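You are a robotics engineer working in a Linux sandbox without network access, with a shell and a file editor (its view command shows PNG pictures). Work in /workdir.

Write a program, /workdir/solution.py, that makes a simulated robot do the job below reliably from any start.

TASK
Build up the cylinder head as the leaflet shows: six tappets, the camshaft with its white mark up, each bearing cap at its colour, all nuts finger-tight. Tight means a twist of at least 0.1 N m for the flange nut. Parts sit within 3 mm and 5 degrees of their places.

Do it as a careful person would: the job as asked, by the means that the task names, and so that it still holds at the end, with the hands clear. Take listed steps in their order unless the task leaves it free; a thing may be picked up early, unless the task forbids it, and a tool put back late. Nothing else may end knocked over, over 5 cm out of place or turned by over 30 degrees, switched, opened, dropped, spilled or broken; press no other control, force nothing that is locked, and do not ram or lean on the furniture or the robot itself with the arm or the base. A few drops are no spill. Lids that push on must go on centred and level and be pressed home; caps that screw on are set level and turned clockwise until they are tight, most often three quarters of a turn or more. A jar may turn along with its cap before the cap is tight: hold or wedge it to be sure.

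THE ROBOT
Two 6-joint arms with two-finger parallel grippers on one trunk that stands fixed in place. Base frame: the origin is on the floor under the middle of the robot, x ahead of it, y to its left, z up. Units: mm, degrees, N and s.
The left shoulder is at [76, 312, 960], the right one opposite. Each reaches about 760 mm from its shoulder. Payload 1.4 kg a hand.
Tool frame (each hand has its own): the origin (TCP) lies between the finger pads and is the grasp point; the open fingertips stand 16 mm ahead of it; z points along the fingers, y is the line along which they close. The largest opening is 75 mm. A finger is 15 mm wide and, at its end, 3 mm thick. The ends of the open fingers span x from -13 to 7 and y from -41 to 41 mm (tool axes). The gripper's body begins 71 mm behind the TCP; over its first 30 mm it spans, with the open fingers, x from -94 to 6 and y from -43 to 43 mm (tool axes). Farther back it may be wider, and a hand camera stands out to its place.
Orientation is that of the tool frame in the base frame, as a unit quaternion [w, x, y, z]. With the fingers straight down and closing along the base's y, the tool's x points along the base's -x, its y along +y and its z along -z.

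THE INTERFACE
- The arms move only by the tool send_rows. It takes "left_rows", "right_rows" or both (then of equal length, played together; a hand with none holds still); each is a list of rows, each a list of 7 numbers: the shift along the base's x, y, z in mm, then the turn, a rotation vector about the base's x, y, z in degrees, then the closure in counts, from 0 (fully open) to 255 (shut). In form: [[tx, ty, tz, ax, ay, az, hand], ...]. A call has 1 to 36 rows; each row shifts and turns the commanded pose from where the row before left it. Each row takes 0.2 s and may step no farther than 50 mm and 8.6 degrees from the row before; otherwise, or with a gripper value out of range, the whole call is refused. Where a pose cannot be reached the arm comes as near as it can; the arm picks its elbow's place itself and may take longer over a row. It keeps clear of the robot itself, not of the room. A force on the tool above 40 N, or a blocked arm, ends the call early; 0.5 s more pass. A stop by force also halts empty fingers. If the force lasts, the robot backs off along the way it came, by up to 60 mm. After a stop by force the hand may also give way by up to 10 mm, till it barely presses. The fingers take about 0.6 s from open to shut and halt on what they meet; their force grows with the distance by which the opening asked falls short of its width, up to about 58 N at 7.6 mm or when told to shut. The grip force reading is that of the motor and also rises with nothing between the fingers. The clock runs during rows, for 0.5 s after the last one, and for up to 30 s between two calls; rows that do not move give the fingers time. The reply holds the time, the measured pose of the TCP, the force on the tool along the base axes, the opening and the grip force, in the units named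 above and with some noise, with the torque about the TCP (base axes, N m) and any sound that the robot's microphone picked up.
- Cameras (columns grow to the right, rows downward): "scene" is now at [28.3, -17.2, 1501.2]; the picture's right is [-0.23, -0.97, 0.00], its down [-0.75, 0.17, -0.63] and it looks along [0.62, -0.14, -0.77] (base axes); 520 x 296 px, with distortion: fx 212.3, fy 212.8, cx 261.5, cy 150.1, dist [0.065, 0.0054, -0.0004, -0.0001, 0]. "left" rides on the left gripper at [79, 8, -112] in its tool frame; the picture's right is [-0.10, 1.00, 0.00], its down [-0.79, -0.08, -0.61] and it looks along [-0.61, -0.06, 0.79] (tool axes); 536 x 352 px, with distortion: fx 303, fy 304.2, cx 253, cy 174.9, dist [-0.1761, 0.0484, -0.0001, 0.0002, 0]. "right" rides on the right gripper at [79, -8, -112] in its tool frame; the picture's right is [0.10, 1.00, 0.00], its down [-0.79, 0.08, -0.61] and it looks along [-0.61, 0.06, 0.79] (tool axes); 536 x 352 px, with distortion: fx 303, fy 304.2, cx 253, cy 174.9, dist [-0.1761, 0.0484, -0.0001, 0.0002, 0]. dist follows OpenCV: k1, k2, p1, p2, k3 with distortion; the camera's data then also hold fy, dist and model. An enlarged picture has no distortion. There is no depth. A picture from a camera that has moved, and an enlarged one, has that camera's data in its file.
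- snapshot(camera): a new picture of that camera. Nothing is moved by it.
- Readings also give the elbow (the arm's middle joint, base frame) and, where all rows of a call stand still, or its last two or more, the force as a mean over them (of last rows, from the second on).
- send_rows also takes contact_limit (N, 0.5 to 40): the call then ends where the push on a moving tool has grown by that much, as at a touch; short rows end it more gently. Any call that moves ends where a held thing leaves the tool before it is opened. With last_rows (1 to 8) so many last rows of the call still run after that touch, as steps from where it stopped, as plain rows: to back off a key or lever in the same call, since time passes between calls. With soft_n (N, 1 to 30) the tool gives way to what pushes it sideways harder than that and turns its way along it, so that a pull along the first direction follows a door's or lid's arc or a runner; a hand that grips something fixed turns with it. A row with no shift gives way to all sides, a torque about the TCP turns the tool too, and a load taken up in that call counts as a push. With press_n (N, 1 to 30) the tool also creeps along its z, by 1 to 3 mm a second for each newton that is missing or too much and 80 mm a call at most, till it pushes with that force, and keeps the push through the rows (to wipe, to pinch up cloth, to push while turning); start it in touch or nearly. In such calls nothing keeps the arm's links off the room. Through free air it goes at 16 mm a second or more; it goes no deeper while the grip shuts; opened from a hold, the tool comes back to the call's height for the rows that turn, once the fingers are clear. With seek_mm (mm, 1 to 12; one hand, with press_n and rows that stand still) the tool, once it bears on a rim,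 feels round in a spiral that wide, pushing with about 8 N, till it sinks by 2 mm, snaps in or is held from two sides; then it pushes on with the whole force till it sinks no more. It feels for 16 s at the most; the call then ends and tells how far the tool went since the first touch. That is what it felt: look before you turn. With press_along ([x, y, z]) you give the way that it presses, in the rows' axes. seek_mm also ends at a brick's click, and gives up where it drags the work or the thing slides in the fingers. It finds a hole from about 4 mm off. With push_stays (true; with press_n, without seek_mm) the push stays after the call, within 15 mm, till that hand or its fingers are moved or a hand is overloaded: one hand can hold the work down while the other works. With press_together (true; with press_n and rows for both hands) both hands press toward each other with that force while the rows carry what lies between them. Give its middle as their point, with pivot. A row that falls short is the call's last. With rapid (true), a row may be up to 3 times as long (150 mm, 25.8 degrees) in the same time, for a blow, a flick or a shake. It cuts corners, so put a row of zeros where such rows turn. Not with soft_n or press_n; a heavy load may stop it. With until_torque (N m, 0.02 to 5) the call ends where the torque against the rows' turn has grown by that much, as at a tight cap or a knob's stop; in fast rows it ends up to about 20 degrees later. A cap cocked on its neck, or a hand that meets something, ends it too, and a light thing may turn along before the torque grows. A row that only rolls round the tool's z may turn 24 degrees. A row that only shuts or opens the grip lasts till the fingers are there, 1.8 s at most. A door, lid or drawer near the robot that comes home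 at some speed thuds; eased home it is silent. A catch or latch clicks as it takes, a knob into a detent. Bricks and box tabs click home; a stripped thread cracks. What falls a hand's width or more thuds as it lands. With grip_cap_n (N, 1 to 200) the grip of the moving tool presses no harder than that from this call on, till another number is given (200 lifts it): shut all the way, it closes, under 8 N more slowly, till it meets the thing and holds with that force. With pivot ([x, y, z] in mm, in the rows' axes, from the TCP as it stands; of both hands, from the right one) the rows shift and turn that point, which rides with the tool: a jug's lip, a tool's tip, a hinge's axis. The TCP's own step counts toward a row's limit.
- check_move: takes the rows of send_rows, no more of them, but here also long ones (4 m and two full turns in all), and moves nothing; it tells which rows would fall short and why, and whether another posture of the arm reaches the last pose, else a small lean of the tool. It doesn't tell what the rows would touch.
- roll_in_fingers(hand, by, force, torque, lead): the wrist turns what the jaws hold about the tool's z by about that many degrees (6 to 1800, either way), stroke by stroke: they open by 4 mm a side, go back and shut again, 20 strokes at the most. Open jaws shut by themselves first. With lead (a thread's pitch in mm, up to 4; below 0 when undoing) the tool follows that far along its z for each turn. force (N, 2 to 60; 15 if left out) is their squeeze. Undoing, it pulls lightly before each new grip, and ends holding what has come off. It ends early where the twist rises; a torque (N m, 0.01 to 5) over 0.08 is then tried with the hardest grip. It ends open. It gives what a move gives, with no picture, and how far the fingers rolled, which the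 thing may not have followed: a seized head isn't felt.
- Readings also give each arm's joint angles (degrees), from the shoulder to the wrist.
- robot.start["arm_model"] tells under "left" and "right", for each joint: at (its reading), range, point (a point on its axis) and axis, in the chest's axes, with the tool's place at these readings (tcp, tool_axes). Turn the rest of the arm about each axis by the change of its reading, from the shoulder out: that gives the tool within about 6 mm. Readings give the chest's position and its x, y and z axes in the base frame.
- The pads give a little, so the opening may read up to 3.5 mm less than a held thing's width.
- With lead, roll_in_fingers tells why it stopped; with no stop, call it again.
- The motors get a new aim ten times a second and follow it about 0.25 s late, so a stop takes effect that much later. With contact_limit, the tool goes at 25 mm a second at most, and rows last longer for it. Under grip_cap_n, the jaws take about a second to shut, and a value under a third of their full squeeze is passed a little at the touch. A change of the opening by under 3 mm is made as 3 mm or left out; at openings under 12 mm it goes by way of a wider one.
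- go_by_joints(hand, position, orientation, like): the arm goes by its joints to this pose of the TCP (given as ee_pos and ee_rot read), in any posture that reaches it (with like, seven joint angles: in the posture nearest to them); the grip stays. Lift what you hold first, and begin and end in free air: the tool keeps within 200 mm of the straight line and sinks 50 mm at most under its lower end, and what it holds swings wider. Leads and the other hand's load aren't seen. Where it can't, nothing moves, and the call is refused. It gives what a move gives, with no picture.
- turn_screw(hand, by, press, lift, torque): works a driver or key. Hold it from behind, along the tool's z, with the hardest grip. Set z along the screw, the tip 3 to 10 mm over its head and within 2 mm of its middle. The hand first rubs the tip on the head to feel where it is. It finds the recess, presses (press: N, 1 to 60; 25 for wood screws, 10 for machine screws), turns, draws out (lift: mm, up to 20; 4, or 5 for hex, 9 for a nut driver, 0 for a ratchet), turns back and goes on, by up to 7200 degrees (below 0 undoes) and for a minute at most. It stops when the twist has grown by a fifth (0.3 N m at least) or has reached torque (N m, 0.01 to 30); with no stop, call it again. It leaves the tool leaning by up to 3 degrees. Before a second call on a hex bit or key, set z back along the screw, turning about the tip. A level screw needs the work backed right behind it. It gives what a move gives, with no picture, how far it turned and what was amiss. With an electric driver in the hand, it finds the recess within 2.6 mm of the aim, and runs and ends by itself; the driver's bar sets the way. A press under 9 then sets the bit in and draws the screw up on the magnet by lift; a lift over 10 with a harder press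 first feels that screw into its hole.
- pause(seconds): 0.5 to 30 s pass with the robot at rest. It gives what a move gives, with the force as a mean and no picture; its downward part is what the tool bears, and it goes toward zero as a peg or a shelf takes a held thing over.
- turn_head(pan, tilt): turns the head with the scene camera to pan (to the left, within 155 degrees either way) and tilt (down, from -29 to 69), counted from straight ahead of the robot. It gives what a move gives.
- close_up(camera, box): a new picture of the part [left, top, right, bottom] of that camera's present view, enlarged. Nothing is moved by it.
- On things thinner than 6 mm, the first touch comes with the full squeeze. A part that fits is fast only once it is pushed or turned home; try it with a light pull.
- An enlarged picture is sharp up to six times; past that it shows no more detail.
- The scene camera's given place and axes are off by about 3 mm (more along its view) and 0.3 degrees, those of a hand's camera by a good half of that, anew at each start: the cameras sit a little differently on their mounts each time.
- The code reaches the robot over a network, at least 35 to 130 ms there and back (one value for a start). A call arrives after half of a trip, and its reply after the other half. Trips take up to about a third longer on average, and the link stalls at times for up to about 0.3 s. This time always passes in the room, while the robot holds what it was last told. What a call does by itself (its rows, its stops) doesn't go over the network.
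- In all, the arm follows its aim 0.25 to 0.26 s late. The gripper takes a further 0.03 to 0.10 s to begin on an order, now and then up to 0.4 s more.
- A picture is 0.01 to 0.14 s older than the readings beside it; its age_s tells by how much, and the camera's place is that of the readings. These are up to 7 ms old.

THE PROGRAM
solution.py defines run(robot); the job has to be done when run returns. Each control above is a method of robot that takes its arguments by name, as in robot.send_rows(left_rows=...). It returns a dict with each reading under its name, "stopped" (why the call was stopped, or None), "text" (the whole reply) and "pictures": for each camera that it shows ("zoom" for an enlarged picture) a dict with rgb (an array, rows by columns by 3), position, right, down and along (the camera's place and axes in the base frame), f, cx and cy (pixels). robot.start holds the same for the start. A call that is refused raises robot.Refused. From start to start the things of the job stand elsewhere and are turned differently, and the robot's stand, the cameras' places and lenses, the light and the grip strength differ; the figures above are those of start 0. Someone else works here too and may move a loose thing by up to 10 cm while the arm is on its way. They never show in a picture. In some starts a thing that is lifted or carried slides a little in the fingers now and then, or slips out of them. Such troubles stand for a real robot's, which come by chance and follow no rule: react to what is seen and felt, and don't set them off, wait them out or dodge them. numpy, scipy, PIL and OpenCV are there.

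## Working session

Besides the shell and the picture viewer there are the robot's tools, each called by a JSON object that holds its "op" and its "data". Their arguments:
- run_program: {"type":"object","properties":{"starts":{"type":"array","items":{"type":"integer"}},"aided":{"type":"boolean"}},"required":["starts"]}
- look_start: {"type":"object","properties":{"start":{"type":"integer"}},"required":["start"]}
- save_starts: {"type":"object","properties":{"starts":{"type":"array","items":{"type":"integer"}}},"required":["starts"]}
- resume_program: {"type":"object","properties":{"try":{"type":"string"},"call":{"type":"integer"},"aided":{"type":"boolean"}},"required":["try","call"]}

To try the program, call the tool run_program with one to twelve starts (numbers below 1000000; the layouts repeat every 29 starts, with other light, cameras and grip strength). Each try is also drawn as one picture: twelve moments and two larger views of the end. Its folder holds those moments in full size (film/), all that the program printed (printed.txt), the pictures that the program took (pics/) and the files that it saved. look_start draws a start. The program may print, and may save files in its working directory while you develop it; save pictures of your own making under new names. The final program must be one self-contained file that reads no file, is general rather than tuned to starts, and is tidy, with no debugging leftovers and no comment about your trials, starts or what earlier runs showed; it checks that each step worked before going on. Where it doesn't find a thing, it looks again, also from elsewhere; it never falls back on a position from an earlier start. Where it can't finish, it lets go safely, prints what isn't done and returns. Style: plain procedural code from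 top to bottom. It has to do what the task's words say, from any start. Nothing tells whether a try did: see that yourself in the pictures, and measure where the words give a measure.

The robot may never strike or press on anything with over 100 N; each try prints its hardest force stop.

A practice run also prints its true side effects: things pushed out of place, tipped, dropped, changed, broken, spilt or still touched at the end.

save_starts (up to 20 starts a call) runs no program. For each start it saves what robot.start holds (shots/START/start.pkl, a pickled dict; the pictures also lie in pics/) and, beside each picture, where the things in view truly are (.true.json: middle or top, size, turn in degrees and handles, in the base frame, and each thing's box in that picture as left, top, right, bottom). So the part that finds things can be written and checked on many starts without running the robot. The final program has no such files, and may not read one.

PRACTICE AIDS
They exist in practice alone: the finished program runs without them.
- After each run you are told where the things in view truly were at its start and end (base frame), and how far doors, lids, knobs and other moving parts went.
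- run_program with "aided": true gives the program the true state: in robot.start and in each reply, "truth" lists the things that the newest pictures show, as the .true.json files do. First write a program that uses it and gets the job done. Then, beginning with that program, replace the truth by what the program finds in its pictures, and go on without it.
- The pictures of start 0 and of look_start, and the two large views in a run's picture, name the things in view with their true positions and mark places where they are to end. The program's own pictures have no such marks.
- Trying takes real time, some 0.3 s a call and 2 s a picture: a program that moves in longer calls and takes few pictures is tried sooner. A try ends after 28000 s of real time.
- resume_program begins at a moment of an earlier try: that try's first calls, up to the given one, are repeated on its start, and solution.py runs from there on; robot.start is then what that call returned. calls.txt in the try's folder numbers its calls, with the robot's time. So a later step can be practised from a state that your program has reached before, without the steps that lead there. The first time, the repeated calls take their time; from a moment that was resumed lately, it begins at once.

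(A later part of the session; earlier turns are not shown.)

```bash
cd /workdir && cat src/5b_parts.py
```

```text
def corners(solid, margin=0):
    x, y, a, b, r, bottom, top = solid
    return list(itertools.product((x - a - r - margin, x + a + r + margin), (y - b - r - margin, y + b + r + margin), (bottom, top + margin)))


def grid_of(xs, ys, z):
    return np.stack(np.meshgrid(xs, ys, [z], indexing='ij'), -1)[:, :, 0]


def bar(view, T, solids):
    for solid in solids:
        blot(view, apply(T, corners(solid, 2.5)))


def bar_known(view):
    """Bars all that is known to stand about, but for the head."""
    for name in {'leaflet', 'cradle'} & set(world['fixtures']):
        bar(view, *world['fixtures'][name])
    for part in world['parts']:
        bar(view, *bulk(part))
    return view


def is_barred(view, point):
    return sample(view['barred'], project(view, point)[None, None]).any()


def behind_head(point, eye):
    return not len(in_sight(np.array([point]), eye, [(-54, -128, TABLE, 54, 128, 0)]))


def find_leaflet():
    """Finds the leaflet by the pale border of its sheet."""
    view = take('scene', (220, 0, 20), 1000)
    bar(view, np.eye(4), HEAD_SOLIDS)
    white, grid = view['rgb'].min(2), grid_of(np.arange(90, 330, 3), np.arange(-300, 300, 3), TABLE)
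    up = (LEAFLET[0] - LEAFLET[1]) / 304
    pairs = [((0, y, 0) + 5 * up, (-9, y, 0)) for y in range(-200, 201, 25)]
    pairs += [(k * up + (0, 204 * s, 0), k * up + (0, 220 * s, 0)) for k in range(10, 280, 30) for s in (-1, 1)]
    guesses = []
    for yaw in range(-24, 25, 3):
        inside, outside = (np.array([sample(white, project(view, grid + apply(spin(2, yaw), point))) for point in side]) for side in zip(*pairs))
        score = np.clip(inside - outside, -0.1, 0.15).mean(0)
        guesses.append((score.max(), shift(grid.reshape(-1, 3)[score.argmax()]) @ spin(2, yaw)))
    T, _, support = fit([view], leaflet_model, max(guesses, key=lambda guess: guess[0])[1], spread(9, 9, 1, 0.3, 0.3, 3), blurs=(8, 5, 3, 2))
    if support > 0.4:
        world['fixtures']['leaflet'] = (T, LEAFLET_SOLIDS)


FRONT_EDGE = -282
TABLE_GRID = grid_of(np.arange(FRONT_EDGE, 340, 1.5), np.arange(-580, 580, 1.5), TABLE + 10)


def mapped(view, image, grid):
    """An image of a view at the points of a grid, and which of them it shows."""
    uv = project(view, grid)
    inside = (uv > 1).all(2) & (uv < np.array(view['barred'].shape[::-1]) - 2).all(2)
    return sample(image, uv), inside & (apply(inv(view['pose']), grid)[..., 2] > 60) & (sample(view['barred'], uv) == 0)


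def table_map(view):
    """A view of the table as from above: the log of its colours over those of the wood round about."""
    colours, inside = mapped(view, view['rgb'], TABLE_GRID)
    colours[~inside] = np.median(colours[inside], 0) if inside.any() else 0
    wood = cv2.medianBlur((colours * 255).astype(np.uint8), 61) / np.float32(255)
    return np.log((colours + 0.03) / (wood + 0.03)) * inside[..., None]


def peaks(score, least, apart, grid=TABLE_GRID):
    """Places on a grid where a score is highest round about."""
    tops = (score == cv2.dilate(score, np.ones((apart, apart)))) & (score > least)
    return sorted(zip(score[tops], grid[tops]), key=lambda peak: -peak[0])[:12]


def standing(view, point, height):
    """Where a thing stands whose point at this height shows at a point of the table grid."""
    eye = view['pose'][:3, 3]
    return shift(eye + (point - eye) * (TABLE + height - eye[2]) / (point[2] - eye[2]) - (0, 0, height))


def hints(view):
    """Guesses at parts, by colour: the score, the name, and poses to try."""
    r, g, b = np.moveaxis(table_map(view), -1, 0)
    steel = np.clip((b - r) / 0.25, 0, 1)
    brass = np.clip(np.maximum(g - b - 0.1, -(r + g) / 2 - 0.5) / 0.4, 0, 1) * (b - r < 0.3)
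    blurred = lambda image, mm: cv2.GaussianBlur(image, (0, 0), mm / 1.5)
    found = [(score, 'tappet', [standing(view, at, 15)]) for score, at in peaks(blurred(steel, 7), 0.25, 15)]
    found += [(score, 'nut', [standing(view, at, 6) @ spin(2, turn) for turn in (0, 20, 40)]) for score, at in peaks(blurred(brass, 4), 0.2, 11)]
    marks = {'red': np.minimum(r - g - 0.4, r - b - 0.2), 'yellow': np.minimum(g - b - 0.5, g + 0.1), 'blue': b - r - 0.9}
    for colour, lead in marks.items():
        for score, at in peaks(blurred(np.clip(lead / 0.3, 0, 1), 4), 0.3, 31):
            found.append((score, colour + ' cap', [standing(view, at, 18) @ spin(2, turn) for turn in range(0, 180, 12)]))
    shaft = np.zeros((165, 165), np.float32)
    shaft[76:89] = 1 / (13 * 165)
    shaft[62:68] = shaft[97:103] = -0.5 / (12 * 165)
    small = cv2.resize(steel, None, fx=1 / 3, fy=1 / 3, interpolation=cv2.INTER_AREA)
    best = (0,)
    for turn in range(0, 180, 4):
        kernel = cv2.resize(cv2.warpAffine(shaft, cv2.getRotationMatrix2D((82, 82), turn, 1), shaft.shape), (55, 55), interpolation=cv2.INTER_AREA)
        score = cv2.filter2D(small, -1, 9 * kernel, borderType=cv2.BORDER_CONSTANT)
        i, j = np.unravel_index(score.argmax(), score.shape)
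        best = max(best, (score.max(), turn, 3 * i, 3 * j))
    if best[0] > 0.3:
        T = standing(view, TABLE_GRID[best[2] + 1, best[3] + 1], 38) @ shift(0, 0, 35)
        found.append((best[0], 'camshaft', [T @ spin(2, best[1] + end) @ shift(0, -14, 0) for end in (0, 180)]))
    return found


def level_at(points):
    """The height of the deck, the plate or the table at these places."""
    x, y = np.abs(points[..., 0]), np.abs(points[..., 1])
    return np.where((x < 54) & (y < 128), 0, np.where((x < 70) & (y < 160), PLATE, TABLE))


def changes(view, first):
    """Guesses at fallen parts, by where a view shows edges that the first one from there did not."""
    now, then = (cv2.morphologyEx(each['smooth'], cv2.MORPH_GRADIENT, np.ones((3, 3))).max(2) for each in (view, first))
    view, ground = bar_known(dict(view, barred=0 * view['barred'])), TABLE_GRID.copy()
    ground[..., 2] = level_at(ground) + 10
    fresh = np.maximum(now - cv2.dilate(then, np.ones((3, 3))), 0) * (view['barred'] == 0)
    score, inside = mapped(view, cv2.GaussianBlur(fresh, (0, 0), 5), ground)
    return [(score, at, view, first) for score, at in peaks(score * inside, 0.008, 21, ground) if not behind_head(at, view['pose'][:3, 3])]


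def support_in(view, kind, T):
    return fit([view], KINDS[kind]['model'], T, 1e-6 * np.eye(6), blurs=(1,))[2]


def misses_at(kind, T):
    """How often a hand has failed to find or to grip a part there."""
    return sum(np.linalg.norm((apply(tool, PADS) - middle(kind, T))[:2]) < 14 for _, tool in world['failures'])


def lie_of(kind, view, at, within):
    """The likeliest pose of a small part that lies somehow on a level face near a point of it, and its support."""
    model, fits = KINDS[kind]['model'], []
    for rest in rests(kind):
        start = shift(at) @ rest
        doubt = spread(within, within, 2, 3, 3, 10, about=start) + spread(0, 0, 0, 0, 0, 20 * (kind == 'nut'))
        fits += [fit([view], model, start, doubt, T, (4, 2.5, 1.5, 1)) for T in likely_places(view, model, start, within, 2)]
    shown = [len(outline_in(view, model, T)[0]) / len(model(apply(inv(T), view['pose'][:3, 3]))) for T, _, _ in fits]
    return max([(T, support * min(1, 1.4 * share)) for (T, _, support), share in zip(fits, shown)], key=lambda result: result[1], default=(None, 0))


def end_for_end(view, T, expected):
    """A tappet's pose T or its reverse. The closed end looks even and the hollow end mottled, where one shows."""
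    eye = apply(inv(T), view['pose'][:3, 3])
    end, reverse = 24 * (eye[2] > 12), T[:3, 2] @ expected[:3, 2] < 0
    if abs(eye[2] - 12) - 12 > 0.25 * np.linalg.norm(eye):
        face = np.vstack([arc((0, 0, end), radius, 4 * radius)[:, :3] for radius in range(1, 10)])
        shade = np.log(sample(view['rgb'], project(view, apply(T, face))[None])[0].mean(1) + 0.03)
        plane = np.c_[face[:, :2], np.ones(len(face))]
        reverse = (np.std(shade - plane @ np.linalg.lstsq(plane, shade, rcond=None)[0]) > 0.13) == (end > 0)
    return T @ shift(0, 0, 24) @ spin(0, 180) if reverse else T


def missing():
    """The names of the parts that the job needs and that are not accounted for."""
    return list(Counter(name for name, _ in STEPS) - Counter(part['name'] for part in world['parts']))


def find_fallen(name, guesses):
    """Adds a part that lies in any way at one of the guesses: a score, a point, a view and, if there is one, an earlier view."""
    kind, tried, found = kind_of(name), [], []
    for _, at, view, first in sorted(guesses, key=lambda guess: -guess[0]):
        if len(tried) == 5 or is_barred(bar_known(view), at) or any(np.linalg.norm(at - other) < 15 for other in tried):
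            continue
        tried.append(at)
        T, support = lie_of(kind, bar_known(take(view['camera'], at, 130)), (*at[:2], level_at(at)), 26 if kind == 'cap' else 12)
        if support > (0.36 if first else 0.48) and misses_at(kind, T) < 3:
            gain = support_in(view, kind, T) - support_in(first, kind, T) if first else 1
            found += [(support + gain, T)] * (gain > 0.12)
    if found:
        world['parts'].append(dict(name=name, kind=kind, pose=max(found, key=lambda result: result[0])[1], state='loose'))


def recognise(views):
    """Adds the parts that the views show standing on the table, large ones first, none within another. Returns the guesses."""
    for view in views:
        bar(view, np.eye(4), HEAD_SOLIDS)
    guesses, wanted = [(*hint, view) for view in views for hint in hints(bar_known(view))], missing()
    for _, name, tries, view in sorted(guesses, key=lambda guess: (list(KINDS).index(kind_of(guess[1])), -guess[0])):
        kind = kind_of(name)
        if is_barred(view, middle(kind, tries[0])) or name not in (wanted if kind in ROUND else missing()):
            continue
        model, within = KINDS[kind]['model'], 25 if kind == 'camshaft' else 5
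        fits = [fit([view], model, T, spread(within, within, 0.5, 0.3, 0.3, KINDS[kind]['askew'] or 0.01), likely)
                for T in tries for likely in likely_places(view, model, T, within, 2)]
        T, _, support = max(fits, key=lambda result: result[2], default=(None, None, 0))
        if support > 0.42 and T[0, 3] > FRONT_EDGE + 8 and misses_at(kind, T) < 3 and clearance(T[None, None, :3, 3], obstacles())[0] > 5:
            world['parts'].append(dict(name=name, kind=kind, pose=T, state='loose'))
            if kind == 'camshaft':
                world['fixtures']['cradle'] = (shift(*T[:2, 3], TABLE) @ spin(2, heading(T)), CRADLE_SOLIDS)
            for other in views:
                bar_known(other)
    return guesses


def survey():
    """Looks over the table with the scene camera and lists the loose parts anew."""
    world['parts'] = fitted()
    if not any(part['kind'] == 'camshaft' for part in world['parts']):
        world['fixtures'].pop('cradle', None)
    find_leaflet()
    views = [take('scene', (x, y, TABLE), 600) for x in (-140, 160) for y in (-300, 0, 300)]
    recognise(views)
    firsts = world.setdefault('first views', views)
    for name in missing():
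        if name != 'camshaft':
            find_fallen(name, [guess for pair in zip(views, firsts) for guess in changes(*pair)])


def view_of_head():
    return take('scene', (0, 10, 10), 340)


def newly_at(name, place, before, after):
    """The part that has come to a place on the head between two views, if there is one."""
    kind = kind_of(name)
    model, seat, mouth = (KINDS[kind][key] for key in ('model', 'seat', 'mouth'))
    doubt = spread(1, 2, 2, 1, 5, 1) if kind == 'camshaft' else spread(0.5, 0.5, 2, 2, 4, 20 if kind == 'nut' else 1)
    fits = [fit([after], model, shift(*place, z) @ turn, doubt) for z in np.arange(seat, mouth + 3, 2)
            for turn in (turns_of(kind) if kind == 'nut' else [np.eye(4)])]
    gains = [support - support_in(before, kind, T) for T, _, support in fits]
    if max(gains) > 0.12:
        return dict(name=name, kind=kind, pose=fits[np.argmax(gains)][0], state='loose', place=place)
```

```bash
cd /workdir && cat src/3_see.py src/4_models.py
```

```text
# ---------------------------------------------------------------- pictures

def camera_in_base(picture):
    u, _, v = np.linalg.svd(np.stack([picture['right'], picture['down'], picture['along']], 1))
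    T = shift(picture['position'])
    T[:3, :3] = u @ v
    return T


def pixels(view, points):
    """Image places of points given in the camera's frame."""
    return points[..., :2] / np.maximum(points[..., 2:], 1) * view['f'] + view['centre']


def project(view, points):
    return pixels(view, apply(inv(view['pose']), points))


def blot(view, points):
    """Bars the part of a view that the hull of these points covers."""
    hull = cv2.convexHull(np.clip(project(view, points), -9000, 9000).astype(np.int32))
    cv2.fillConvexPoly(view['barred'], hull, 1)


def take(camera, around=None, width=None):
    """An enlarged view, `width` mm wide, round a point; the whole view if none is given."""
    lens = world['lenses'][camera]
    rows, columns = lens['rgb'].shape[:2]
    box = [0, 0, columns, rows]
    if around is not None:
        at = apply(inv(world['scene'] if camera == 'scene' else camera_pose(camera)), around)
        u, v = at[:2] / at[2] * np.polyval([lens['dist'][1], lens['dist'][0], 1], min(1, (at[:2] ** 2).sum() / at[2] ** 2))
        half = np.clip(width / 2 * lens['f'] / at[2], columns / 12, columns / 2) * np.array([1, rows / columns])
        middle = np.clip((lens['cx'] + lens['f'] * u, lens['cy'] + lens['f'] * v), half, (columns, rows) - half)
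        box = [int(round(edge)) for edge in (*(middle - half), *(middle + half))]
    picture = world['robot'].close_up(camera=camera, box=box)['pictures']['zoom']
    rgb = np.asarray(picture['rgb'], np.float32) / 255
    view = dict(camera=camera, f=picture['f'], centre=np.array([picture['cx'], picture['cy']]),
                rgb=rgb, smooth=cv2.GaussianBlur(np.sqrt(rgb), (0, 0), 0.7), barred=np.zeros(rgb.shape[:2], np.uint8))
    if camera == 'scene':
        view['pose'] = world['scene'] = world['base'] @ camera_in_base(picture)
        return view
    view.update(pose=camera_pose(camera), tool=tool_pose(camera), gap=arms[camera]['gap'])
    for side, (a, b) in itertools.product((-1, 1), zip(FINGER, FINGER[1:])):
        blot(view, apply(view['tool'], [(x, side * (view['gap'] / 2 + y), z) for z, back, front, thick in (a, b)
                                        for x in (back - 1, front + 1) for y in (-0.7, thick + 1)]))
    blot(view, apply(view['tool'], list(itertools.product((-80, 10), (-65, 65), (-54, -100)))))
    return view


# ---------------------------------------------------------------- fitting outlines
# A model is a function that gives, for an eye at some place in the thing's own frame,
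# the points of the edges in sight and the direction of the edge at each.

def segment(a, b, n):
    a, b = np.array(a, float), np.array(b, float)
    return np.c_[a + (np.arange(n)[:, None] + 0.7) / (n + 0.4) * (b - a), np.tile((b - a) / np.linalg.norm(b - a), (n, 1))]


def polyline(corners, spacing):
    return np.vstack([segment(a, b, max(1, round(np.linalg.norm(np.subtract(a, b)) / spacing)))
                      for a, b in zip(corners, corners[1:])])


def rectangle(a, b, spacing):
    """The rectangle with these opposite corners, square to an axis."""
    axis = np.flatnonzero(np.not_equal(a, b))[0]
    c, d = list(a), list(b)
    c[axis], d[axis] = b[axis], a[axis]
    return polyline([a, c, b, d, a], spacing)


def arc(centre, radius, n, middle=0, span=360):
    a = np.radians(middle + span * ((np.arange(n) + 0.5) / n - 0.5))
    return np.c_[centre + radius * np.c_[np.cos(a), np.sin(a), 0 * a], -np.sin(a), np.cos(a), 0 * a]


def bearing(eye, centre=(0, 0)):
    return np.degrees(np.arctan2(eye[1] - centre[1], eye[0] - centre[0]))


def flanks(centre, radius, low, high, eye, n):
    """The two outlines of an upright cylinder."""
    off = np.degrees(np.arccos(min(1, radius / np.hypot(*(eye[:2] - centre)))))
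    feet = arc((*centre, 0), radius, 2, bearing(eye, centre), 4 * off)[:, :3]
    return np.vstack([segment(foot + (0, 0, low), foot + (0, 0, high), n) for foot in feet])


def moved(T, edges):
    return np.c_[apply(T, edges[:, :3]), edges[:, 3:] @ T[:3, :3].T]


def in_sight(edges, eye, boxes):
    """Leaves out the points that lie behind boxes, each given by two opposite corners."""
    boxes, points = np.array(boxes, float), edges[:, None, :3]
    ray = eye - points
    ray = np.where(np.abs(ray) < 1e-6, 1e-6, ray) / np.linalg.norm(ray, axis=2, keepdims=True)
    a = (np.minimum(boxes[:, :3], boxes[:, 3:]) + 0.3 - points) / ray
    b = (np.maximum(boxes[:, :3], boxes[:, 3:]) - 0.3 - points) / ray
    enter, leave = np.minimum(a, b).max(2), np.maximum(a, b).min(2)
    return edges[~((leave > np.maximum(enter, 0) + 0.5) & (leave > 2.5)).any(1)]


def past_disc(edges, eye, radius, low, high):
    """Leaves out the points that lie behind a disc round the z axis."""
    at, ray = edges[:, :3], eye - edges[:, :3] + 1e-6
    enter, leave = np.sort(((low + 0.3, high - 0.3) - at[:, 2:]) / ray[:, 2:], 1).clip(0).T
    nearest = np.clip(-(at * ray)[:, :2].sum(1) / (ray[:, :2] ** 2).sum(1), enter, leave)
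    return edges[(leave == 0) | (np.linalg.norm((at + nearest[:, None] * ray)[:, :2], axis=1) > radius - 0.3)]


def outline_in(view, model, T):
    """A model's points that a view shows, with their image places and edge normals."""
    to_camera = inv(view['pose']) @ T
    edges = model(inv(to_camera)[:3, 3])
    seen = moved(to_camera, edges)
    uv = pixels(view, seen[:, :3])
    along = pixels(view, seen[:, :3] + 0.1 * seen[:, 3:]) - uv
    length = np.linalg.norm(along, axis=1)
    size = np.array(view['barred'].shape[::-1])
    ok = (seen[:, 2] > 20) & (uv > 4).all(1) & (uv < size - 5).all(1) & (length * seen[:, 2] > 0.012 * view['f'])
    ok[ok] = view['barred'][uv[ok, 1].astype(int), uv[ok, 0].astype(int)] == 0
    return edges[ok, :3], uv[ok], along[ok, ::-1] * (-1, 1) / length[ok, None]


def sample(image, uv):
    uv = uv.astype(np.float32)
    return cv2.remap(image, uv[..., 0], uv[..., 1], cv2.INTER_LINEAR, borderMode=cv2.BORDER_REPLICATE)


def edges_near(view, uv, normal, reach_px):
    """The four strongest edges across each point: their offsets and how much each counts."""
    offsets = np.arange(-reach_px - 1, reach_px + 1.01, 0.5)
    across = uv[:, None] + offsets[:, None] * normal[:, None]
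    profile = sum(sample(view['smooth'], across + k * normal[:, None, ::-1] * (1, -1)) for k in (-1.5, 0, 1.5)) / 3
    slope = np.linalg.norm(profile[:, 2:] - profile[:, :-2], axis=2)
    a, b, c = slope[:, :-2], slope[:, 1:-1], slope[:, 2:]
    strength = np.where((b >= c) & (b > a) & (b > 0.01), b, 0)
    offsets = offsets[2:-2] + 0.25 * (a - c) / np.minimum(a - 2 * b + c, -1e-9)
    best = np.argsort(-strength, 1)[:, :4]
    strength = np.take_along_axis(strength, best, 1)
    return (np.where(strength > 0, np.take_along_axis(offsets, best, 1), 0),
            strength / (strength + 0.03) * np.sqrt(strength / (strength[:, :1] + 1e-9)))


def fit(views, model, start, doubt, T=None, blurs=(3, 1.7, 1), edge_error=0.0):
    """Draws a model onto the edges in the views, from pose T, held to `start` by `doubt`.

    Returns the pose, its covariance and the share of the outline that lies on edges."""
    T = start if T is None else T
    prior, information, support = inv(doubt), inv(doubt), 0.0
    for blur in blurs:
        found = []
        for view in views:
            points, uv, normal = outline_in(view, model, T)
            if len(points) > 3:
                offsets, worth = edges_near(view, uv, normal, int(2 * blur + 1.5))
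                found.append((view, points, normal, (uv * normal).sum(1)[:, None] + offsets, worth))
        if not found:
            return T, doubt, 0.0
        for _ in range(4):
            information, pull, weights = prior, -prior @ six(inv(start) @ T), []
            for view, points, normal, targets, worth in found:
                to_camera = inv(view['pose']) @ T
                seen = apply(to_camera, points)
                misses = targets - (pixels(view, seen) * normal).sum(1)[:, None]
                votes = worth * np.exp(-0.5 * (misses / blur) ** 2)
                miss, weight = misses[np.arange(len(votes)), votes.argmax(1)], votes.max(1)
                slope = np.c_[normal, -(normal * seen[:, :2]).sum(1) / seen[:, 2]] * view['f'] / seen[:, 2:] @ to_camera[:3, :3]
                J = np.c_[slope, np.radians(np.cross(points, slope))]
                sure = weight / (blur ** 2 + (edge_error * view['f'] / seen[:, 2]) ** 2)
                information = information + J.T * sure @ J
                pull = pull + J.T @ (sure * miss)
                weights.append(weight)
            T = T @ pose(np.linalg.solve(information, pull))
        support = np.concatenate(weights).mean()
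    return T, inv(information), support


def likely_places(view, model, T, within, count):
    """Slides a model's outline over a view by up to `within` mm; the best poses."""
    points, uv, normal = outline_in(view, model, T)
    if len(points) < 8:
        return []
    scale = view['f'] / np.median(apply(inv(view['pose']) @ T, points)[:, 2])
    stride = max(1.5, within * scale / 22)
    soft = cv2.GaussianBlur(view['smooth'], (0, 0), 0.7 * stride)
    grid = np.arange(-within * scale, within * scale + stride, stride)
    slides = np.stack(np.meshgrid(grid, grid), -1).reshape(-1, 2)
    thin = slice(None, None, len(points) // 200 + 1)
    at, across = uv[thin, None] + slides, stride * normal[thin, None]
    slope = np.linalg.norm(sample(soft, at + across) - sample(soft, at - across), axis=2)
    score = (slope / (slope + 0.05)).mean(0).reshape(len(grid), -1)
    peaks = np.flatnonzero(score == cv2.dilate(score, np.ones((3, 3))))
    peaks = peaks[np.argsort(-score.flat[peaks])[:count]]
    return [shift(view['pose'][:3, :2] @ slides[k] / scale) @ T for k in peaks]


def find(views, model, start, doubt, within, variants=(np.eye(4),), count=3, blurs=(4, 2.5, 1.5, 1)):
    """Like fit, but searches first; `variants` are other attitudes to try."""
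    tries = [T for variant in variants for T in likely_places(views[0], model, start @ variant, within, count)]
    fits = [fit(views, model, start, doubt, T, blurs) for T in tries]
    return max(fits, key=lambda result: result[2], default=(start, doubt, 0.0))


def spread(*deviations, about=np.eye(4)):
    """A covariance from deviations along and about the world's axes, for a thing at pose `about`."""
    A = np.kron(np.eye(2), about[:3, :3])
    return A.T @ np.diag(np.array(deviations, float) ** 2) @ A


# ---------------------------------------------------------------- the things' shapes

BEARINGS = {'red': 80, 'yellow': 0, 'blue': -80}
BORES = (100, 60, 20, -20, -60, -100)
STUD_X, STUD_TOP, POST_TOP = 24, 57.25, 25.9
# Sections of a finger: z, back x, front x, thickness.
FINGER = ((15, -5.4, 6, 3), (4, -15.2, 6, 4.1), (-6, -24.1, 6, 5.9), (-14, -31.3, 6, 8.2), (-28, -43.7, 6.5, 13.9),
          (-50, -62, 8, 22), (-70, -80, 8, 26))


def head_model(eye):
    edges, boxes = [], [(-50, -127, -62, 50, 127, -1.5)]
    for y in BEARINGS.values():
        edges += [rectangle((-52.64, y - 9.05, 4.87), (-46, y + 9.05, 4.87), 3),
                  rectangle((-33.33, y - 6.92, 9.27), (-33.33, y + 6.92, 23.43), 2.5)]
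        boxes.append((-15, y - 6, 0, 15, y + 6, 16))
        for s in (-1, 1):
            stud = (s * STUD_X, y)
            edges += [flanks(stud, 3.89, 28, 55, eye, 8),
                      arc((*stud, STUD_TOP), 2.85, 6, bearing(eye, stud) + 180, 160),
                      rectangle((s * 15.2, y - 8.93, POST_TOP), (s * 33, y + 8.93, POST_TOP), 4.3)]
            edges += [segment((s * x, y + side, 2), (s * x, y + side, 25), 4) for x in (15.2, 32.9) for side in (-8.55, 8.55)]
            boxes += [(s * 15, y - 8.8, 0, s * 33, y + 8.8, POST_TOP), (s * STUD_X - 3, y - 3, 0, s * STUD_X + 3, y + 3, 56)]
        port = [arc((0, 9.22 * s, 0), 13, 6, 90 * s, 175) for s in (-1, 1)]
        port += [segment((13 * s, -9.22 * s, 0), (13 * s, 9.22 * s, 0), 5) for s in (-1, 1)]
        port = moved(shift(-55.74, y, -40.1) @ spin(1, 90), np.vstack(port))
        port[:, 0] += 3.45 * ((np.cross(port[:, 3:], (1, 0, 0)) * (eye - port[:, :3])).sum(1) < 0)
        edges.append(port)
    for y in BORES:
        near, steep = bearing(eye, (0, y)), eye[2] > np.hypot(eye[0], eye[1] - y)
        edges += [arc((0, y, 0), 13.18, 16, near + 180, 180),
                  arc((0, y, 0), 13.18, 12, near, 160) if steep else arc((0, y, 1), 14.2, 10, near, 90)]
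    plate = rectangle((-69.74, -159.56, -82.3), (69.74, 159.56, -82.3), 13)
    plate[:, 2] -= 5.7 * ((np.cross(plate[:, 3:], (0, 0, 1)) * (eye - plate[:, :3])).sum(1) > 0)
    for s in (-1, 1):
        edges += [arc((57.9 * s, y, -81.3), 7.81, 10) for y in (-147.8, 147.8)]
        edges += [segment((50.64 * s, y, -60), (50.64 * s, y, -12), 6) for y in (-127.74, 127.74)]
        edges += [segment((-44, 127.9 * s, z), (44, 127.9 * s, z), 10) for z in (0, -62.7)]
        edges.append(rectangle((45.34 * s, -127.9, 4.53), (53.83 * s, 127.9, 4.53), 11))
        boxes.append((45.4 * s, -127.9, -4, 53.7 * s, 127.9, 4.3))
    edges = [in_sight(np.vstack(edges + [plate]), eye, boxes + fitted_boxes())]
    for part in fitted():
        if part['kind'] not in ROUND:
            own = moved(part['pose'], KINDS[part['kind']]['model'](apply(inv(part['pose']), eye)))
            edges.append(in_sight(own[::3], eye, boxes + fitted_boxes(part)))
    return np.vstack(edges)


def fingers_model(eye):
    """The outline of the wide open fingers, in the tool's frame."""
    lines = (((6.37, 2.83, 14), (7, 8.26, -18), 14), ((7, 11.42, -23), (7, 20.64, -45), 8), ((6.37, 2.83, 14.93), (6.37, 0, 14.93), 3),
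             ((6.37, 0, 14.93), (-5, 0, 14.93), 6), ((-7.5, 0.1, 12), (-16.5, -0.05, 1), 8))
    return np.vstack([segment(*((x, s * (OPEN / 2 + y), z) for x, y, z in (a, b)), n) for a, b, n in lines for s in (-1, 1)])


LEAFLET = np.array([(152, 211.5, 263), (0, 211.5, 0), (0, -211.5, 0), (152, -211.5, 263)])


def leaflet_model(eye):
    """The leaning sheet, from the middle of its foot."""
    return polyline([*LEAFLET, LEAFLET[0]], 10)


def tappet_model(eye):
    near = bearing(eye)
    edges = [arc((0, 0, 23.3), 12.95, 12, near, 140), arc((0, 0, 0.8), 12.95, 14, near, 150), flanks((0, 0), 12.95, 2, 12, eye, 6)]
    edges += [arc((0, 0, 24), 12.2, 48, near)] * int(eye[2] > 24) + [arc((0, 0, 0), 12.2, 48, near)] * int(eye[2] < 0)
    return np.vstack(edges + [flanks((0, 0), 12.95, 12, 22, eye, 6)] * int(eye[2] < 16))


def nut_model(eye):
    """A flange nut, its flats square to x."""
    near = bearing(eye)
    edges = [arc((0, 0, 0.28), 8.5, 20, near, 190), arc((0, 0, 1.4), 8.5, 10, near, 120)]
    if eye[2] > 11:
        edges += [arc((0, 0, 11), 6.22, 24, near), arc((0, 0, 11), 4.34, 24, near)]
    if eye[2] < 0:
        edges += [arc((0, 0, 0.1), 8.4, 18, near + 180, 170), arc((0, 0, 0), 4.34, 24, near)]
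    for turn in range(0, 360, 60):
        if abs(wrap(turn + 30 - near)) < 115:
            edges.append(moved(spin(2, turn + 30), segment((7.55, 0, 3), (7.55, 0, 9.5), 4)))
        if abs(wrap(turn - near)) < 75:
            edges += [moved(spin(2, turn), segment((6.5, -3.75, z), (6.5, 3.75, z), 4)) for z in (2.6, 10.7)[:1 + int(eye[2] < 11)]]
    return past_disc(np.vstack(edges), eye, 8.4, 0, 1.4)


def cap_model(eye):
    """A bearing cap, its length along x."""
    level = 0.17 * np.hypot(*eye[:2])
    faces = [18] * int(eye[2] - 18 > level) + [0] * int(eye[2] < -level)
    edges = [rectangle((-14.65, -5.26, 18.2), (14.65, 5.26, 18.2), 1.5)] * (18 in faces)
    for s in (-1, 1):
        edges.append(moved(shift(0, 6 * s, 0) @ spin(0, 90), arc((0, 0, 0), 11.6, 10, 90, 170)))
        for z in faces:
            edges += [arc((STUD_X * s, 0, z), 4.31, 16), segment(((14.9 if z else 11.6) * s, -6, z), ((14.9 if z else 11.6) * s, 6, z), 6)]
        if 18 not in faces and s * eye[1] > abs(eye[0]):
            edges.append(segment((-14, 6 * s, 18), (14, 6 * s, 18), 14))
        if faces or s * eye[0] > 0:
            edges += [segment((x * s, -7, z), (x * s, 7, z), 10) for x, z in ((32.8, 18), (33.1, 0.2))]
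        edges += [segment((17 * s, y, z), (31 * s, y, z), 6) for y in (-9.1, 9.1) for z in (0.2, 18)]
        for x, y in itertools.product((-7, 7), repeat=2):
            sides = flanks((STUD_X * s + x, y), 2.1, 2, 16, eye, 4 if faces else 14)
            edges.append(sides[((sides[:, :2] - (STUD_X * s + x, y)) * (x, y) > -1).all(1)])
    return in_sight(np.vstack(edges), eye, [(-33, -9.3, 0, -15, 9.3, 18), (15, -9.3, 0, 33, 9.3, 18), (-15, -6, 0, 15, 6, 18)])


def camshaft_model(eye):
    """The camshaft along y, white mark up. It is drawn standing on end and then laid down."""
    lying = spin(0, -90)
    eye = apply(inv(lying), eye)
    lobe = np.vstack([arc((0, 0, 0), 14.75, 14, 180, 253), arc((14.6, 0, 0), 6.04, 4, 0, 107),
                      segment((8.8, -11.85, 0), (18.2, -4.85, 0), 4), segment((18.2, 4.85, 0), (8.8, 11.85, 0), 4)])
    tooth = polyline([(23.9, -3.07, 0), (27.4, 0, 0), (23.9, 3.07, 0)], 9)
    teeth = np.vstack([moved(spin(2, 360 / 22 * k - 90), tooth) for k in range(1, 22)])
    discs = [(moved(spin(2, nose), lobe), 14.75, y - 5.55, y + 5.55) for y, nose in zip(BORES, np.repeat((-90, 150, 30), 2))]
    discs += [(arc((0, 0, 0), r, 20), r, a, b) for r, a, b in ((13, 6.6, 9.4), (13, -9.4, -6.6), (16, 133, 149), (11, -122, 140))]
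    discs.append((teeth, 24, 136.2, 142))
    edges = [flanks((0, 0), 11, -122, 133, eye, 60), rectangle((-3.55, -28.3, 135.6), (3.55, -28.3, 142.5), 1.7)]
    edges += [segment((x, -28.3, z), (x, -17, z), 5) for x in (-3.55, 3.55) for z in (135.6, 142.5)]
    for rim, _, low, high in discs:
        front = (np.cross(rim[:, 3:], (0, 0, 1)) * (eye - rim[:, :3])).sum(1) > 0
        edges += [moved(shift(0, 0, z), rim[front | (s * (eye[2] - z) > 0)]) for z, s in ((low, -1), (high, 1))]
    edges = in_sight(np.vstack(edges), eye, [(-3.55, -28.3, 135.6, 3.55, -14, 142.5)])
    for _, radius, low, high in discs:
        edges = past_disc(edges, eye, radius, low, high)
    return moved(lying, edges)


# A solid is an upright block with rounded corners: x, y, half length, half width, radius, bottom, top.
HEAD_SOLIDS = [(0, 0, 54, 128, 0, TABLE, 0), (0, 0, 70, 160, 0, TABLE, PLATE)] + [
    (58 * s, y, 0, 0, 8, TABLE, PLATE + 7) for s in (-1, 1) for y in (-148, 148)] + [
    (49.6 * s, 0, 4.3, 128, 0, 0, 4.6) for s in (-1, 1)] + [
    (x * s, y, *shape) for y in BEARINGS.values() for s in (-1, 1) for x, *shape in (
        (STUD_X, 0, 0, 3.9, 0, STUD_TOP), (STUD_X, 8.9, 8.9, 0, 0, POST_TOP), (12, 3, 6, 0, 0, POST_TOP), (4.5, 4.5, 6, 0, 0, 18))]
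LEAFLET_SOLIDS = [(100 + 0.29 * z, 0, 100 - 0.29 * z, 213, 0, 0, z + 22) for z in range(0, 263, 22)]
CRADLE_SOLIDS = [(0, 0, 22, 100, 0, 0, 9), (0, 80, 22, 6, 0, 0, 34), (0, -80, 22, 6, 0, 0, 34)]
ROBOT_SOLIDS = [(0, 0, 172, 500, 0, 0, 860), (60, 300, 0, 0, 60, 0, 1000), (60, -300, 0, 0, 60, 0, 1000)]
# askew: doubt about a found part's turn; width: where it is gripped; opening, squeeze: of the fingers, to take it;
# mouth, seat: its height as it starts into its place, and in it; hover: how far over the mouth it is lined up;
# slack: how well, along and about each axis; sway: how hard it is worked in along x and y.
KINDS = {
    'camshaft': dict(model=camshaft_model, askew=2, width=22, opening=56, squeeze=200, kg=0.8,
                     mouth=33, seat=26, hover=8, slack=(1.5, 0.6, 4, 0.8, 1.5, 1), sway=(0.7, 3.3),
                     solids=[(0, 6, 9, 128, 0, -11, 11), (0, 141, 16, 8, 0, -16, 16)]
                     + [(0, 139, a, 3.5, 0, -b, b) for a, b in ((27.5, 14), (23.5, 23.5), (14, 28.5))]
                     + [(0, y, 12, 1.5, 0, -13, 13) for y in (-8, 8)]
                     + [(x, y, 15, 5.6, 0, -16, top) for y, x, top in zip(BORES, (0, 0, -2, -2, 2, 2), (21, 21, 15, 15, 15, 15))]),
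    'cap': dict(model=cap_model, askew=6, width=12, opening=40, squeeze=40, kg=0.04,
                mouth=STUD_TOP, seat=26.3, hover=5, slack=(0.6, 0.6, 3, 2.5, 2.5, 1.2), sway=(1, 1),
                solids=[(0, 0, 15, 6, 0, 0, 18), (24, 0, 9, 9, 0, 0, 18), (-24, 0, 9, 9, 0, 0, 18)]),
    'tappet': dict(model=tappet_model, askew=0, width=26, opening=48, squeeze=40, kg=0.05,
                   mouth=0, seat=-11.6, hover=5, slack=(0.6, 0.6, 3, 2.5, 2.5, 15), sway=(1, 1),
                   solids=[(0, 0, 0, 0, 13, 0, 24)]),
    'nut': dict(model=nut_model, askew=20, width=13, opening=34, squeeze=40, kg=0.01,
                mouth=STUD_TOP, seat=44.1, hover=5, slack=(0.6, 0.6, 3, 2.5, 2.5, 15), sway=(1, 1),
                solids=[(0, 0, 0, 0, 7, 0, 11), (0, 0, 0, 0, 8.5, 0, 3)]),
}
ROUND = ('tappet', 'nut')
PADS = (0, 0, 9)


def kind_of(name):
    return name.split()[-1]


def turns_of(kind):
    askew = KINDS[kind]['askew']
    return [spin(2, turn) for turn in ((0, -askew, askew) if askew else (0,))]


def middle(kind, T):
    return apply(T, (0, 20, 0) if kind == 'camshaft' else (0, 0, KINDS[kind]['solids'][0][6] / 2))


def fitted():
    return [part for part in world['parts'] if part['state'] == 'fitted']


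def fitted_boxes(without=None):
    """Boxes round the parts that already sit on the head."""
    return [(*(part['pose'][:3, 3] + (x - a - r, y - b - r, bottom)), *(part['pose'][:3, 3] + (x + a + r, y + b + r, top)))
            for part in fitted() if part is not without for x, y, a, b, r, bottom, top in KINDS[part['kind']]['solids']]


def hulls(kind, margin=0.0):
    """For each solid of a part, points on its outline."""
    return [np.vstack([arc((x + i * a, y + j * b, z), r + margin, 12 if r else 4)[:, :3]
                       for i in (-1, 1) for j in (-1, 1) for z in (bottom - margin, top + margin)])
            for x, y, a, b, r, bottom, top in KINDS[kind]['solids']]


def hull(kind):
    return np.vstack(hulls(kind))


def rests(kind):
    """The ways in which a small part may lie on a level face, its middle over the origin."""
    ways = []
    for tipped in (0, 101 if kind == 'nut' else 90, 180):
        T = spin(0, tipped) @ shift(-middle(kind, np.eye(4)))
        turns = range(0, 360, 15) if tipped % 180 else {'tappet': (0,), 'nut': (0, 20, 40), 'cap': range(0, 180, 12)}[kind]
        ways += [shift(0, 0, -apply(T, hull(kind))[:, 2].min()) @ spin(2, turn) @ T for turn in turns]
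    return ways


def stands(part):
    return lean(part['pose']) < 12


def floor_of(kind, T):
    return apply(T, hull(kind))[:, 2].min()


def bulk(part):
    """A part's pose and solids; a block round it if it is not upright."""
    if stands(part):
        return part['pose'], KINDS[part['kind']]['solids']
    points = apply(part['pose'], hull(part['kind']))
    (x, y), (length, width), turn = cv2.minAreaRect(points[:, :2].astype(np.float32))
    return shift(x, y, 0) @ spin(2, turn), [(0, 0, length / 2, width / 2, 0, points[:, 2].min(), points[:, 2].max())]
```

```bash
cd /workdir && cat src/6_plan.py
```

```text
# ---------------------------------------------------------------- keeping clear

def block(a, b, spacing):
    """Points on the faces of the box with these opposite corners."""
    grid = np.stack(np.meshgrid(*[np.linspace(p, q, int(abs(p - q) / spacing) + 2) for p, q in zip(a, b)], indexing='ij'), -1)
    on_face = np.ones(grid.shape[:3], bool)
    on_face[1:-1, 1:-1, 1:-1] = False
    return grid[on_face]


def finger_points(gap, spacing):
    """Points round the sections of both fingers."""
    rows = []
    for z in np.r_[np.arange(15, -20, -spacing), np.arange(-20, -71, -2 * spacing)]:
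        back, front, thick = (np.interp(-z, [-section[0] for section in FINGER], [section[k] for section in FINGER]) for k in (1, 2, 3))
        ring = np.array([(back, 0, z), (back, thick, z), (front, thick, z), (front, 0, z), (back, 0, z)]) + (0, gap / 2, 0)
        step = spacing * (1 if z > -20 else 2)
        for a, b, apart in zip(ring, ring[1:], (5, step, 5, 2 * step)):
            rows.append(np.linspace(a, b, int(np.linalg.norm(b - a) / apart) + 1, endpoint=False))
    return np.vstack(rows + [row * (1, -1, 1) for row in rows])


BODY = np.vstack([block((-94, -44, -101), (8, 44, -68), 14), block((-84, -40, -205), (-4, 40, -101), 25),
                  block((0, -12, -142), (75, 12, -120), 13),
                  apply(shift(79, 0, -112) @ spin(1, -37.6), block((-15, -23, -26), (15, 23, 2), 12))])


def obstacles(without=None):
    """Everything that stands about, as pairs of a pose and a solid."""
    things = [(np.eye(4), HEAD_SOLIDS)] + list(world['fixtures'].values())
    things += [bulk(part) for part in world['parts'] if part is not without and part['state'] != 'held']
    return [(T, solid) for T, solids in things for solid in solids]


def clearance(points, around, thinnest=0):
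    """For each set of points, its least distance (up to 30 mm) from the obstacles.

    These count as `thinnest` in radius at least, so that none slips between the points."""
    points = points.astype(np.float32)
    room = np.full(len(points), 30, np.float32)
    low, high = points.min(0), points.max(0)
    for T, (x, y, a, b, radius, bottom, top) in around:
        centre, radius = apply(T, (x, y, top)).astype(np.float32), max(radius, thinnest - max(a, b))
        extent = np.abs(T[:2, :2]) @ (a, b) + radius + 30
        near = (low[:, 2] < centre[2] + 30) & (low[:, :2] < centre[:2] + extent).all(1) & (high[:, :2] > centre[:2] - extent).all(1)
        if near.any():
            local = points[:, near] - centre
            flat = np.maximum(np.abs(local[..., :2] @ T[:2, :2].astype(np.float32)) - np.float32((a, b)), 0)
            room = np.minimum(room, np.maximum(np.hypot(flat[..., 0], flat[..., 1]) - radius, local[..., 2]).min(1))
    return room


def hand_room(poses, gap, around, spacing):
    """Clearance of the hand at these tool poses. The fingertips may come near the table."""
    body = apply(poses, BODY)
    room = np.minimum(clearance(body, around, 10), body[..., 2].min(1) - TABLE) - 3
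    fingers = apply(poses[room > 0], finger_points(gap, spacing))
    if len(fingers):
        room[room > 0] = np.min([room[room > 0], clearance(fingers, around), 8 * (fingers[..., 2].min(1) - TABLE)], 0)
    return room


def rising(hand, q, stride=20):
    """Postures ever higher than q: straight up while the arm is long enough, then by the shoulder."""
    path = [q]
    for _ in range(12):
        up = joints_for(hand, shift(0, 0, stride) @ tool_pose(hand, path[-1]))
        path.append(up if joint_room(up) > 3 and up[2] > LOW[2] + 10 else path[-1] - (0, stride / 8, 0, 0, 0, 0))
    return path


def over(hand, T, height):
    """The posture that high over the tool pose T."""
    q = joints_for(hand, T)
    if joint_room(q) < 1:
        raise Trouble('the %s arm cannot reach that far' % hand)
    return rising(hand, q, height / 4)[4]


def lift(hand, height=32):
    follow(hand, rising(hand, arms[hand]['q'], height / 4)[1:5], free=False)


def travel(hand, goal, gap=None):
    """Goes to a posture by the lowest way that is well clear of everything."""
    arm, around = arms[hand], obstacles()
    up, down = rising(hand, arm['q']), rising(hand, goal)
    best = (-np.inf,)
    for a, b in sorted(itertools.product((0, 1, 2, 4, 6, 9, 12), repeat=2), key=sum):
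        poses = tool_pose(hand, np.linspace(up[a], down[b], int(np.abs(up[a] - down[b]).max() / 2.5) + 2))
        room = hand_room(poses, max(arm['gap'], gap or 0), around, 8).min()
        if arm['part']:
            load = apply(poses @ arm['held'], np.vstack(hulls(arm['part']['kind'])))
            room = min(room, clearance(load, around).min(), load[..., 2].min() - TABLE)
        best = max(best, (room, a, b))
        if room > 20:
            break
    room, a, b = best
    if room < 3:
        raise Trouble('the %s hand has no clear way' % hand)
    if a:
        follow(hand, up[1:a + 1], rest=0)
    follow(hand, down[b::-1], gap)
    calm(hand)


# ---------------------------------------------------------------- choosing grips

def pinch(lowest, tilt, turn=0):
    """Tool pose that puts the fingertips over a point, their lowest corner at this height."""
    t = np.radians(tilt)
    return shift(0, 0, lowest + 5.6 * (np.cos(t) + abs(np.sin(t)))) @ reach(turn, tilt) @ shift(-0.3, 0, -9.4)


TILTS = (-20, -10, 0, 10, 20, 30, 38, 45, 50, 55)
# How deep a part is guided into its place before it is let go, and what it costs to make do with less.
SINKS = {'tappet': ((7, 0), (4, 4), (1, 11)), 'nut': ((2, 0),), 'cap': ((22, 0), (14, 4)), 'camshaft': ((7, 0),)}


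def grips(kind):
    """Ways to hold a part: the tool's pose in its frame, how deep it is guided in, and a cost."""
    steep = {tilt: max(0, tilt - 30) ** 2 / 40 for tilt in TILTS}
    if kind == 'tappet':
        return [(pinch(lowest, tilt), sink, cost + abs(tilt - 10) / 25 + steep[tilt] / 4) for tilt in TILTS
                for lowest, (sink, cost) in zip((13, 16, 18), SINKS[kind])] + [
            (pinch(lowest, tilt) @ shift(0, 0, -2.5), 1, 19) for lowest, tilt in ((17.5, 58), (19, 60))]
    if kind == 'nut':
        return [(pinch(4, tilt), 2, abs(tilt - 10) / 8 + steep[tilt]) for tilt in TILTS]
    if kind == 'cap':
        return [(shift(np.clip((tilt - 21) / 6, -4, 3), 0, 0) @ pinch(9, tilt), sink, cost + abs(tilt - 10) / 12 + steep[tilt])
                for tilt in TILTS for sink, cost in SINKS[kind]]
    return [(shift(0, 40, 0) @ spin(1, roll) @ pinch(-7, tilt, turn), 7, abs(tilt - 20) / 12 + abs(roll) / 12)
            for tilt in range(-10, 45, 10) for roll in range(-50, 51, 10) for turn in (-90, 90)]


def sag(hand, q, kg):
    """How far a load draws the hand down."""
    torques = gravity_torques(hand, q, 1) - gravity_torques(hand, q, 0)
    return kg * np.radians(torques ** 2 / STIFFNESS).sum(-1) / 0.00981


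def pose_costs(hand, poses, gap, around, spacing, rise, kg=0):
    """How awkward tool poses are, by the joints' and the hand's room; inf where they can't be had."""
    cost, q = np.full(poses.shape[:-2], np.inf), joints_for(hand, poses)
    joints = np.minimum(joint_room(q), joint_room(joints_for(hand, shift(0, 0, rise) @ poses)) + 3)
    ok = joints > 5
    if ok.any():
        room = hand_room(poses[ok], gap, around, spacing)
        cost[ok] = np.where(room > 0.5, 12 / np.maximum(room, 0.5), np.inf) + 40 / joints[ok] + (sag(hand, q[ok], kg) / 25) ** 2
    for other, failed in world['failures']:
        cost += 10 * (other == hand) * (np.linalg.norm((poses - failed) * (1, 1, 1, 0.015), axis=(-1, -2)) < 0.5)
    return cost


def attitudes(kind, task):
    """Turns under which a part may be taken, put down or fitted, with their costs."""
    if kind == 'camshaft':
        ways = [(0, 0, 0)]
    elif kind == 'cap':
        ways = [(end + askew, 0, abs(askew) / 4) for end in (0, 180) for askew in ((0, -15, 15, -30, 30) if task == 'take' else (0,))]
    else:
        rolls = (0, -4, 4) if (kind, task) == ('tappet', 'fit') else (0,)
        ways = [(turn, roll, abs(roll) / 2) for turn in range(0, 360, 10) for roll in rolls]
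    turn, roll, cost = np.array(ways, float).T
    return spin(2, turn) @ spin(0, roll), cost


def width_of(kind, grip):
    """How wide a part is between the fingers, and how wide they open to take it."""
    width = np.abs(grip[:3, 1]) @ (66, 12, 13.5) if kind == 'cap' else KINDS[kind]['width']
    return width, min(OPEN, width + KINDS[kind]['opening'] - KINDS[kind]['width'])


def grip_costs(hand, part, T, task, ways):
    """For each way to hold a part at pose T, its least cost and the part's turn for that."""
    kg, (turns, extra) = KINDS[part['kind']]['kg'], attitudes(part['kind'], task)
    turned = shift(T[:3, 3]) @ turns @ shift(-T[:3, 3]) @ T
    poses = np.array([shift(0, 0, -sink * (task == 'fit')) @ turned @ grip for grip, sink, _ in ways])
    width, opening = width_of(part['kind'], ways[0][0])
    if task == 'fit':
        cost = pose_costs(hand, poses, width, obstacles(part), 2, 20, kg) + extra + [[way[2]] for way in ways]
    else:
        cost = pose_costs(hand, poses, opening, obstacles(part), 6, 25, kg) + extra
    return cost.min(1), inv(T) @ turned[cost.argmin(1)]


def free_spots(part):
    """Poses at which a part could wait on the table, the handiest first."""
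    if part['kind'] == 'camshaft':
        return []
    grid = apply(world['base'], [(x, y, 0) for x in range(270, 560, 45) for y in range(-330, 331, 55)])
    grid[:, 2] = TABLE
    ring = arc((0, 0, 0), 35 if part['kind'] == 'cap' else 15, 8)[:, :3]
    around = obstacles(part)
    spots = [spot for spot in grid if spot[0] > FRONT_EDGE + 55 and clearance((spot + ring)[None], around)[0] > 25]
    spots.sort(key=lambda spot: np.linalg.norm(apply(inv(world['base']), spot)[:2] * (1, 0.6) - (370, 0)))
    return [shift(spot) @ spin(2, turn) for spot in spots[:14] for turn in ((0, 45, 90, 135) if part['kind'] == 'cap' else (0,))]


def route(parts, mouth):
    """The easiest way to bring one of the standing parts to the pose `mouth`, if there is any.

    Returns the part, the hand, the part's turn in the grip, the grip, and spots on the table
    where it has to be put down for another grip, if there is need of that."""
    if not parts:
        return None
    ways = grips(parts[0]['kind'])
    fitting = {hand: 2 * grip_costs(hand, parts[0], mouth, 'fit', ways)[0] for hand in HANDS}
    taking = [(part, hand, *grip_costs(hand, part, part['pose'], 'take', ways)) for part in parts for hand in HANDS]
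    taking = [(part, hand, costs + 6 * misses_at(part['kind'], part['pose']), turns) for part, hand, costs, turns in taking]
    options = [((costs + fitting[hand])[k], part, hand, turns[k], ways[k][0], [])
               for part, hand, costs, turns in taking for k in [(costs + fitting[hand]).argmin()]]
    if min(option[0] for option in options) > min(costs.min() for costs in fitting.values()) + 12:
        spots = free_spots(parts[0])
        for spot in spots:
            there = {hand: grip_costs(hand, parts[0], spot, 'put', ways)[0] for hand in HANDS}
            onward = 4 + min((there[hand] + fitting[hand]).min() for hand in HANDS)
            options += [((costs + there[hand])[k] + onward, part, hand, turns[k], ways[k][0], [spot] + spots)
                        for part, hand, costs, turns in taking if not part.get('moved') for k in [(costs + there[hand]).argmin()]]
    cost, *best = min(options, key=lambda option: option[0])
    return best if np.isfinite(cost) else None


# A fallen part is set upright by taking it with the hand tilted one way and letting it go with the hand tilted the other.
TIPS = np.arange(-40, 56, 5)


def still_to_do(kind, T):
    """The cost of what is left to do to a part that is let go in pose T."""
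    return np.interp(lean(T), (0, 35, 60, 90, 120, 180), (0, 10, 45, 40, 55, 80)) + 60 * np.abs(T[..., 2, 0]) * (kind == 'cap')


def any_grip(hand, part, T):
    """The cost and the tool pose of the grip from which a part, lying at pose T, is best set upright."""
    kind, around = part['kind'], obstacles(part)
    at, tips = apply(T, (0, 0, 3)) if kind == 'nut' else middle(kind, T), np.radians(TIPS)
    lowest = np.maximum(floor_of(kind, T) + 1.5, at[2] - 5.6 * (np.cos(tips) + np.abs(np.sin(tips))))
    on_end = kind in ROUND and not 30 < lean(T) < 150
    azimuths = bearing(T[:2, 0 if on_end or kind == 'cap' else 2]) + np.arange(0, 360, 5 if on_end else 90)
    poses = shift(*at[:2], 0) @ spin(2, azimuths[:, None]) @ np.array([pinch(low, tilt) for low, tilt in zip(lowest, TIPS)])
    costs = np.array([pose_costs(hand, row, width_of(kind, inv(T) @ row[0])[1], around, 4, 25) for row in poses])
    costs += still_to_do(kind, reach(0, TIPS[1:-2, None, None]) @ inv(poses) @ T).min(0)
    costs += 30 * np.abs(poses[..., :3, 1] @ T[:3, 2]) * (kind == 'tappet')
    return costs.min(), poses.reshape(-1, 4, 4)[costs.argmin()]


def rescue(parts):
    """Like route, but takes a part in any way, so as to leave it on a free spot as nearly upright as can be."""
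    options = [(*any_grip(hand, part, part['pose']), part, hand) for part in parts for hand in HANDS]
    cost, tool, part, hand = min(options, key=lambda option: option[0], default=(np.inf, None, None, None))
    return (part, hand, np.eye(4), inv(part['pose']) @ tool, free_spots(part)) if np.isfinite(cost) else None


def laid(kind, held, tilt):
    """The pose of a held part when the hand, at this tilt, lowers it onto a level face at the origin."""
    T = reach(0, tilt) @ held
    lowest = min(floor_of(kind, T), -pinch(1, tilt)[2, 3])
    return shift(*-middle(kind, T)[:2], -lowest) @ T


def landing(hand, spots):
    """The best pose in which to let the held part go, on the first spot if that is handy; else where it was taken."""
    part, held = arms[hand]['part'], arms[hand]['held']
    kind, options = part['kind'], []
    lies = np.array([np.eye(4)] + [laid(kind, held, tilt) for tilt in TIPS] * bool(spots))
    for rank, spot in enumerate(spots):
        poses = spot @ attitudes(kind, 'put')[0][:, None] @ lies
        costs = pose_costs(hand, shift(0, 0, 2) @ poses @ inv(held), width_of(kind, inv(held))[1], obstacles(), 6, 25)
        costs += still_to_do(kind, lies) + 2 * (lean(lies) > 0) + 6 * (rank > 0)
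        options += [(row.min(), T[row.argmin()]) for row, T in zip(costs, poses) if np.isfinite(row.min())]
        if any(cost < 12 for cost, _ in options):
            break
    options.sort(key=lambda option: option[0])
    if options and lean(options[0][1]) > 40:
        options = [(cost + min(min(any_grip(other, part, T)[0] for other in HANDS), 200), T) for cost, T in options[:150:3]]
    return min(options, key=lambda option: option[0], default=(0, part['pose']))[1]


def vantage(spot):
    """The hand and posture from which a camera best looks past the head at a spot on the table."""
    ways = np.array([shift(*spot, TABLE) @ reach(azimuth, tilt) @ shift(-np.array(ahead)) for azimuth in range(-90, 91, 15)
                     for tilt in range(-20, 41, 10) for ahead in ((-40, 0, 190), (-15, 0, 140), (-90, 0, 190))])
    options = []
    for hand in HANDS:
        eyes = (ways @ arms[hand]['mount'])[:, :3, 3]
        hidden = [behind_head((*spot, TABLE - 25), eye) for eye in eyes]
        costs = 3 * pose_costs(hand, ways, OPEN, obstacles(), 8, 20) + np.linalg.norm(eyes[:, :2] - spot, axis=1) / 30 + 50 * np.array(hidden)
        options.append((costs.min(), hand, joints_for(hand, ways[costs.argmin()])))
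    cost, hand, q = min(options, key=lambda option: option[0])
    return (hand, q) if cost < 50 else (None, None)
```

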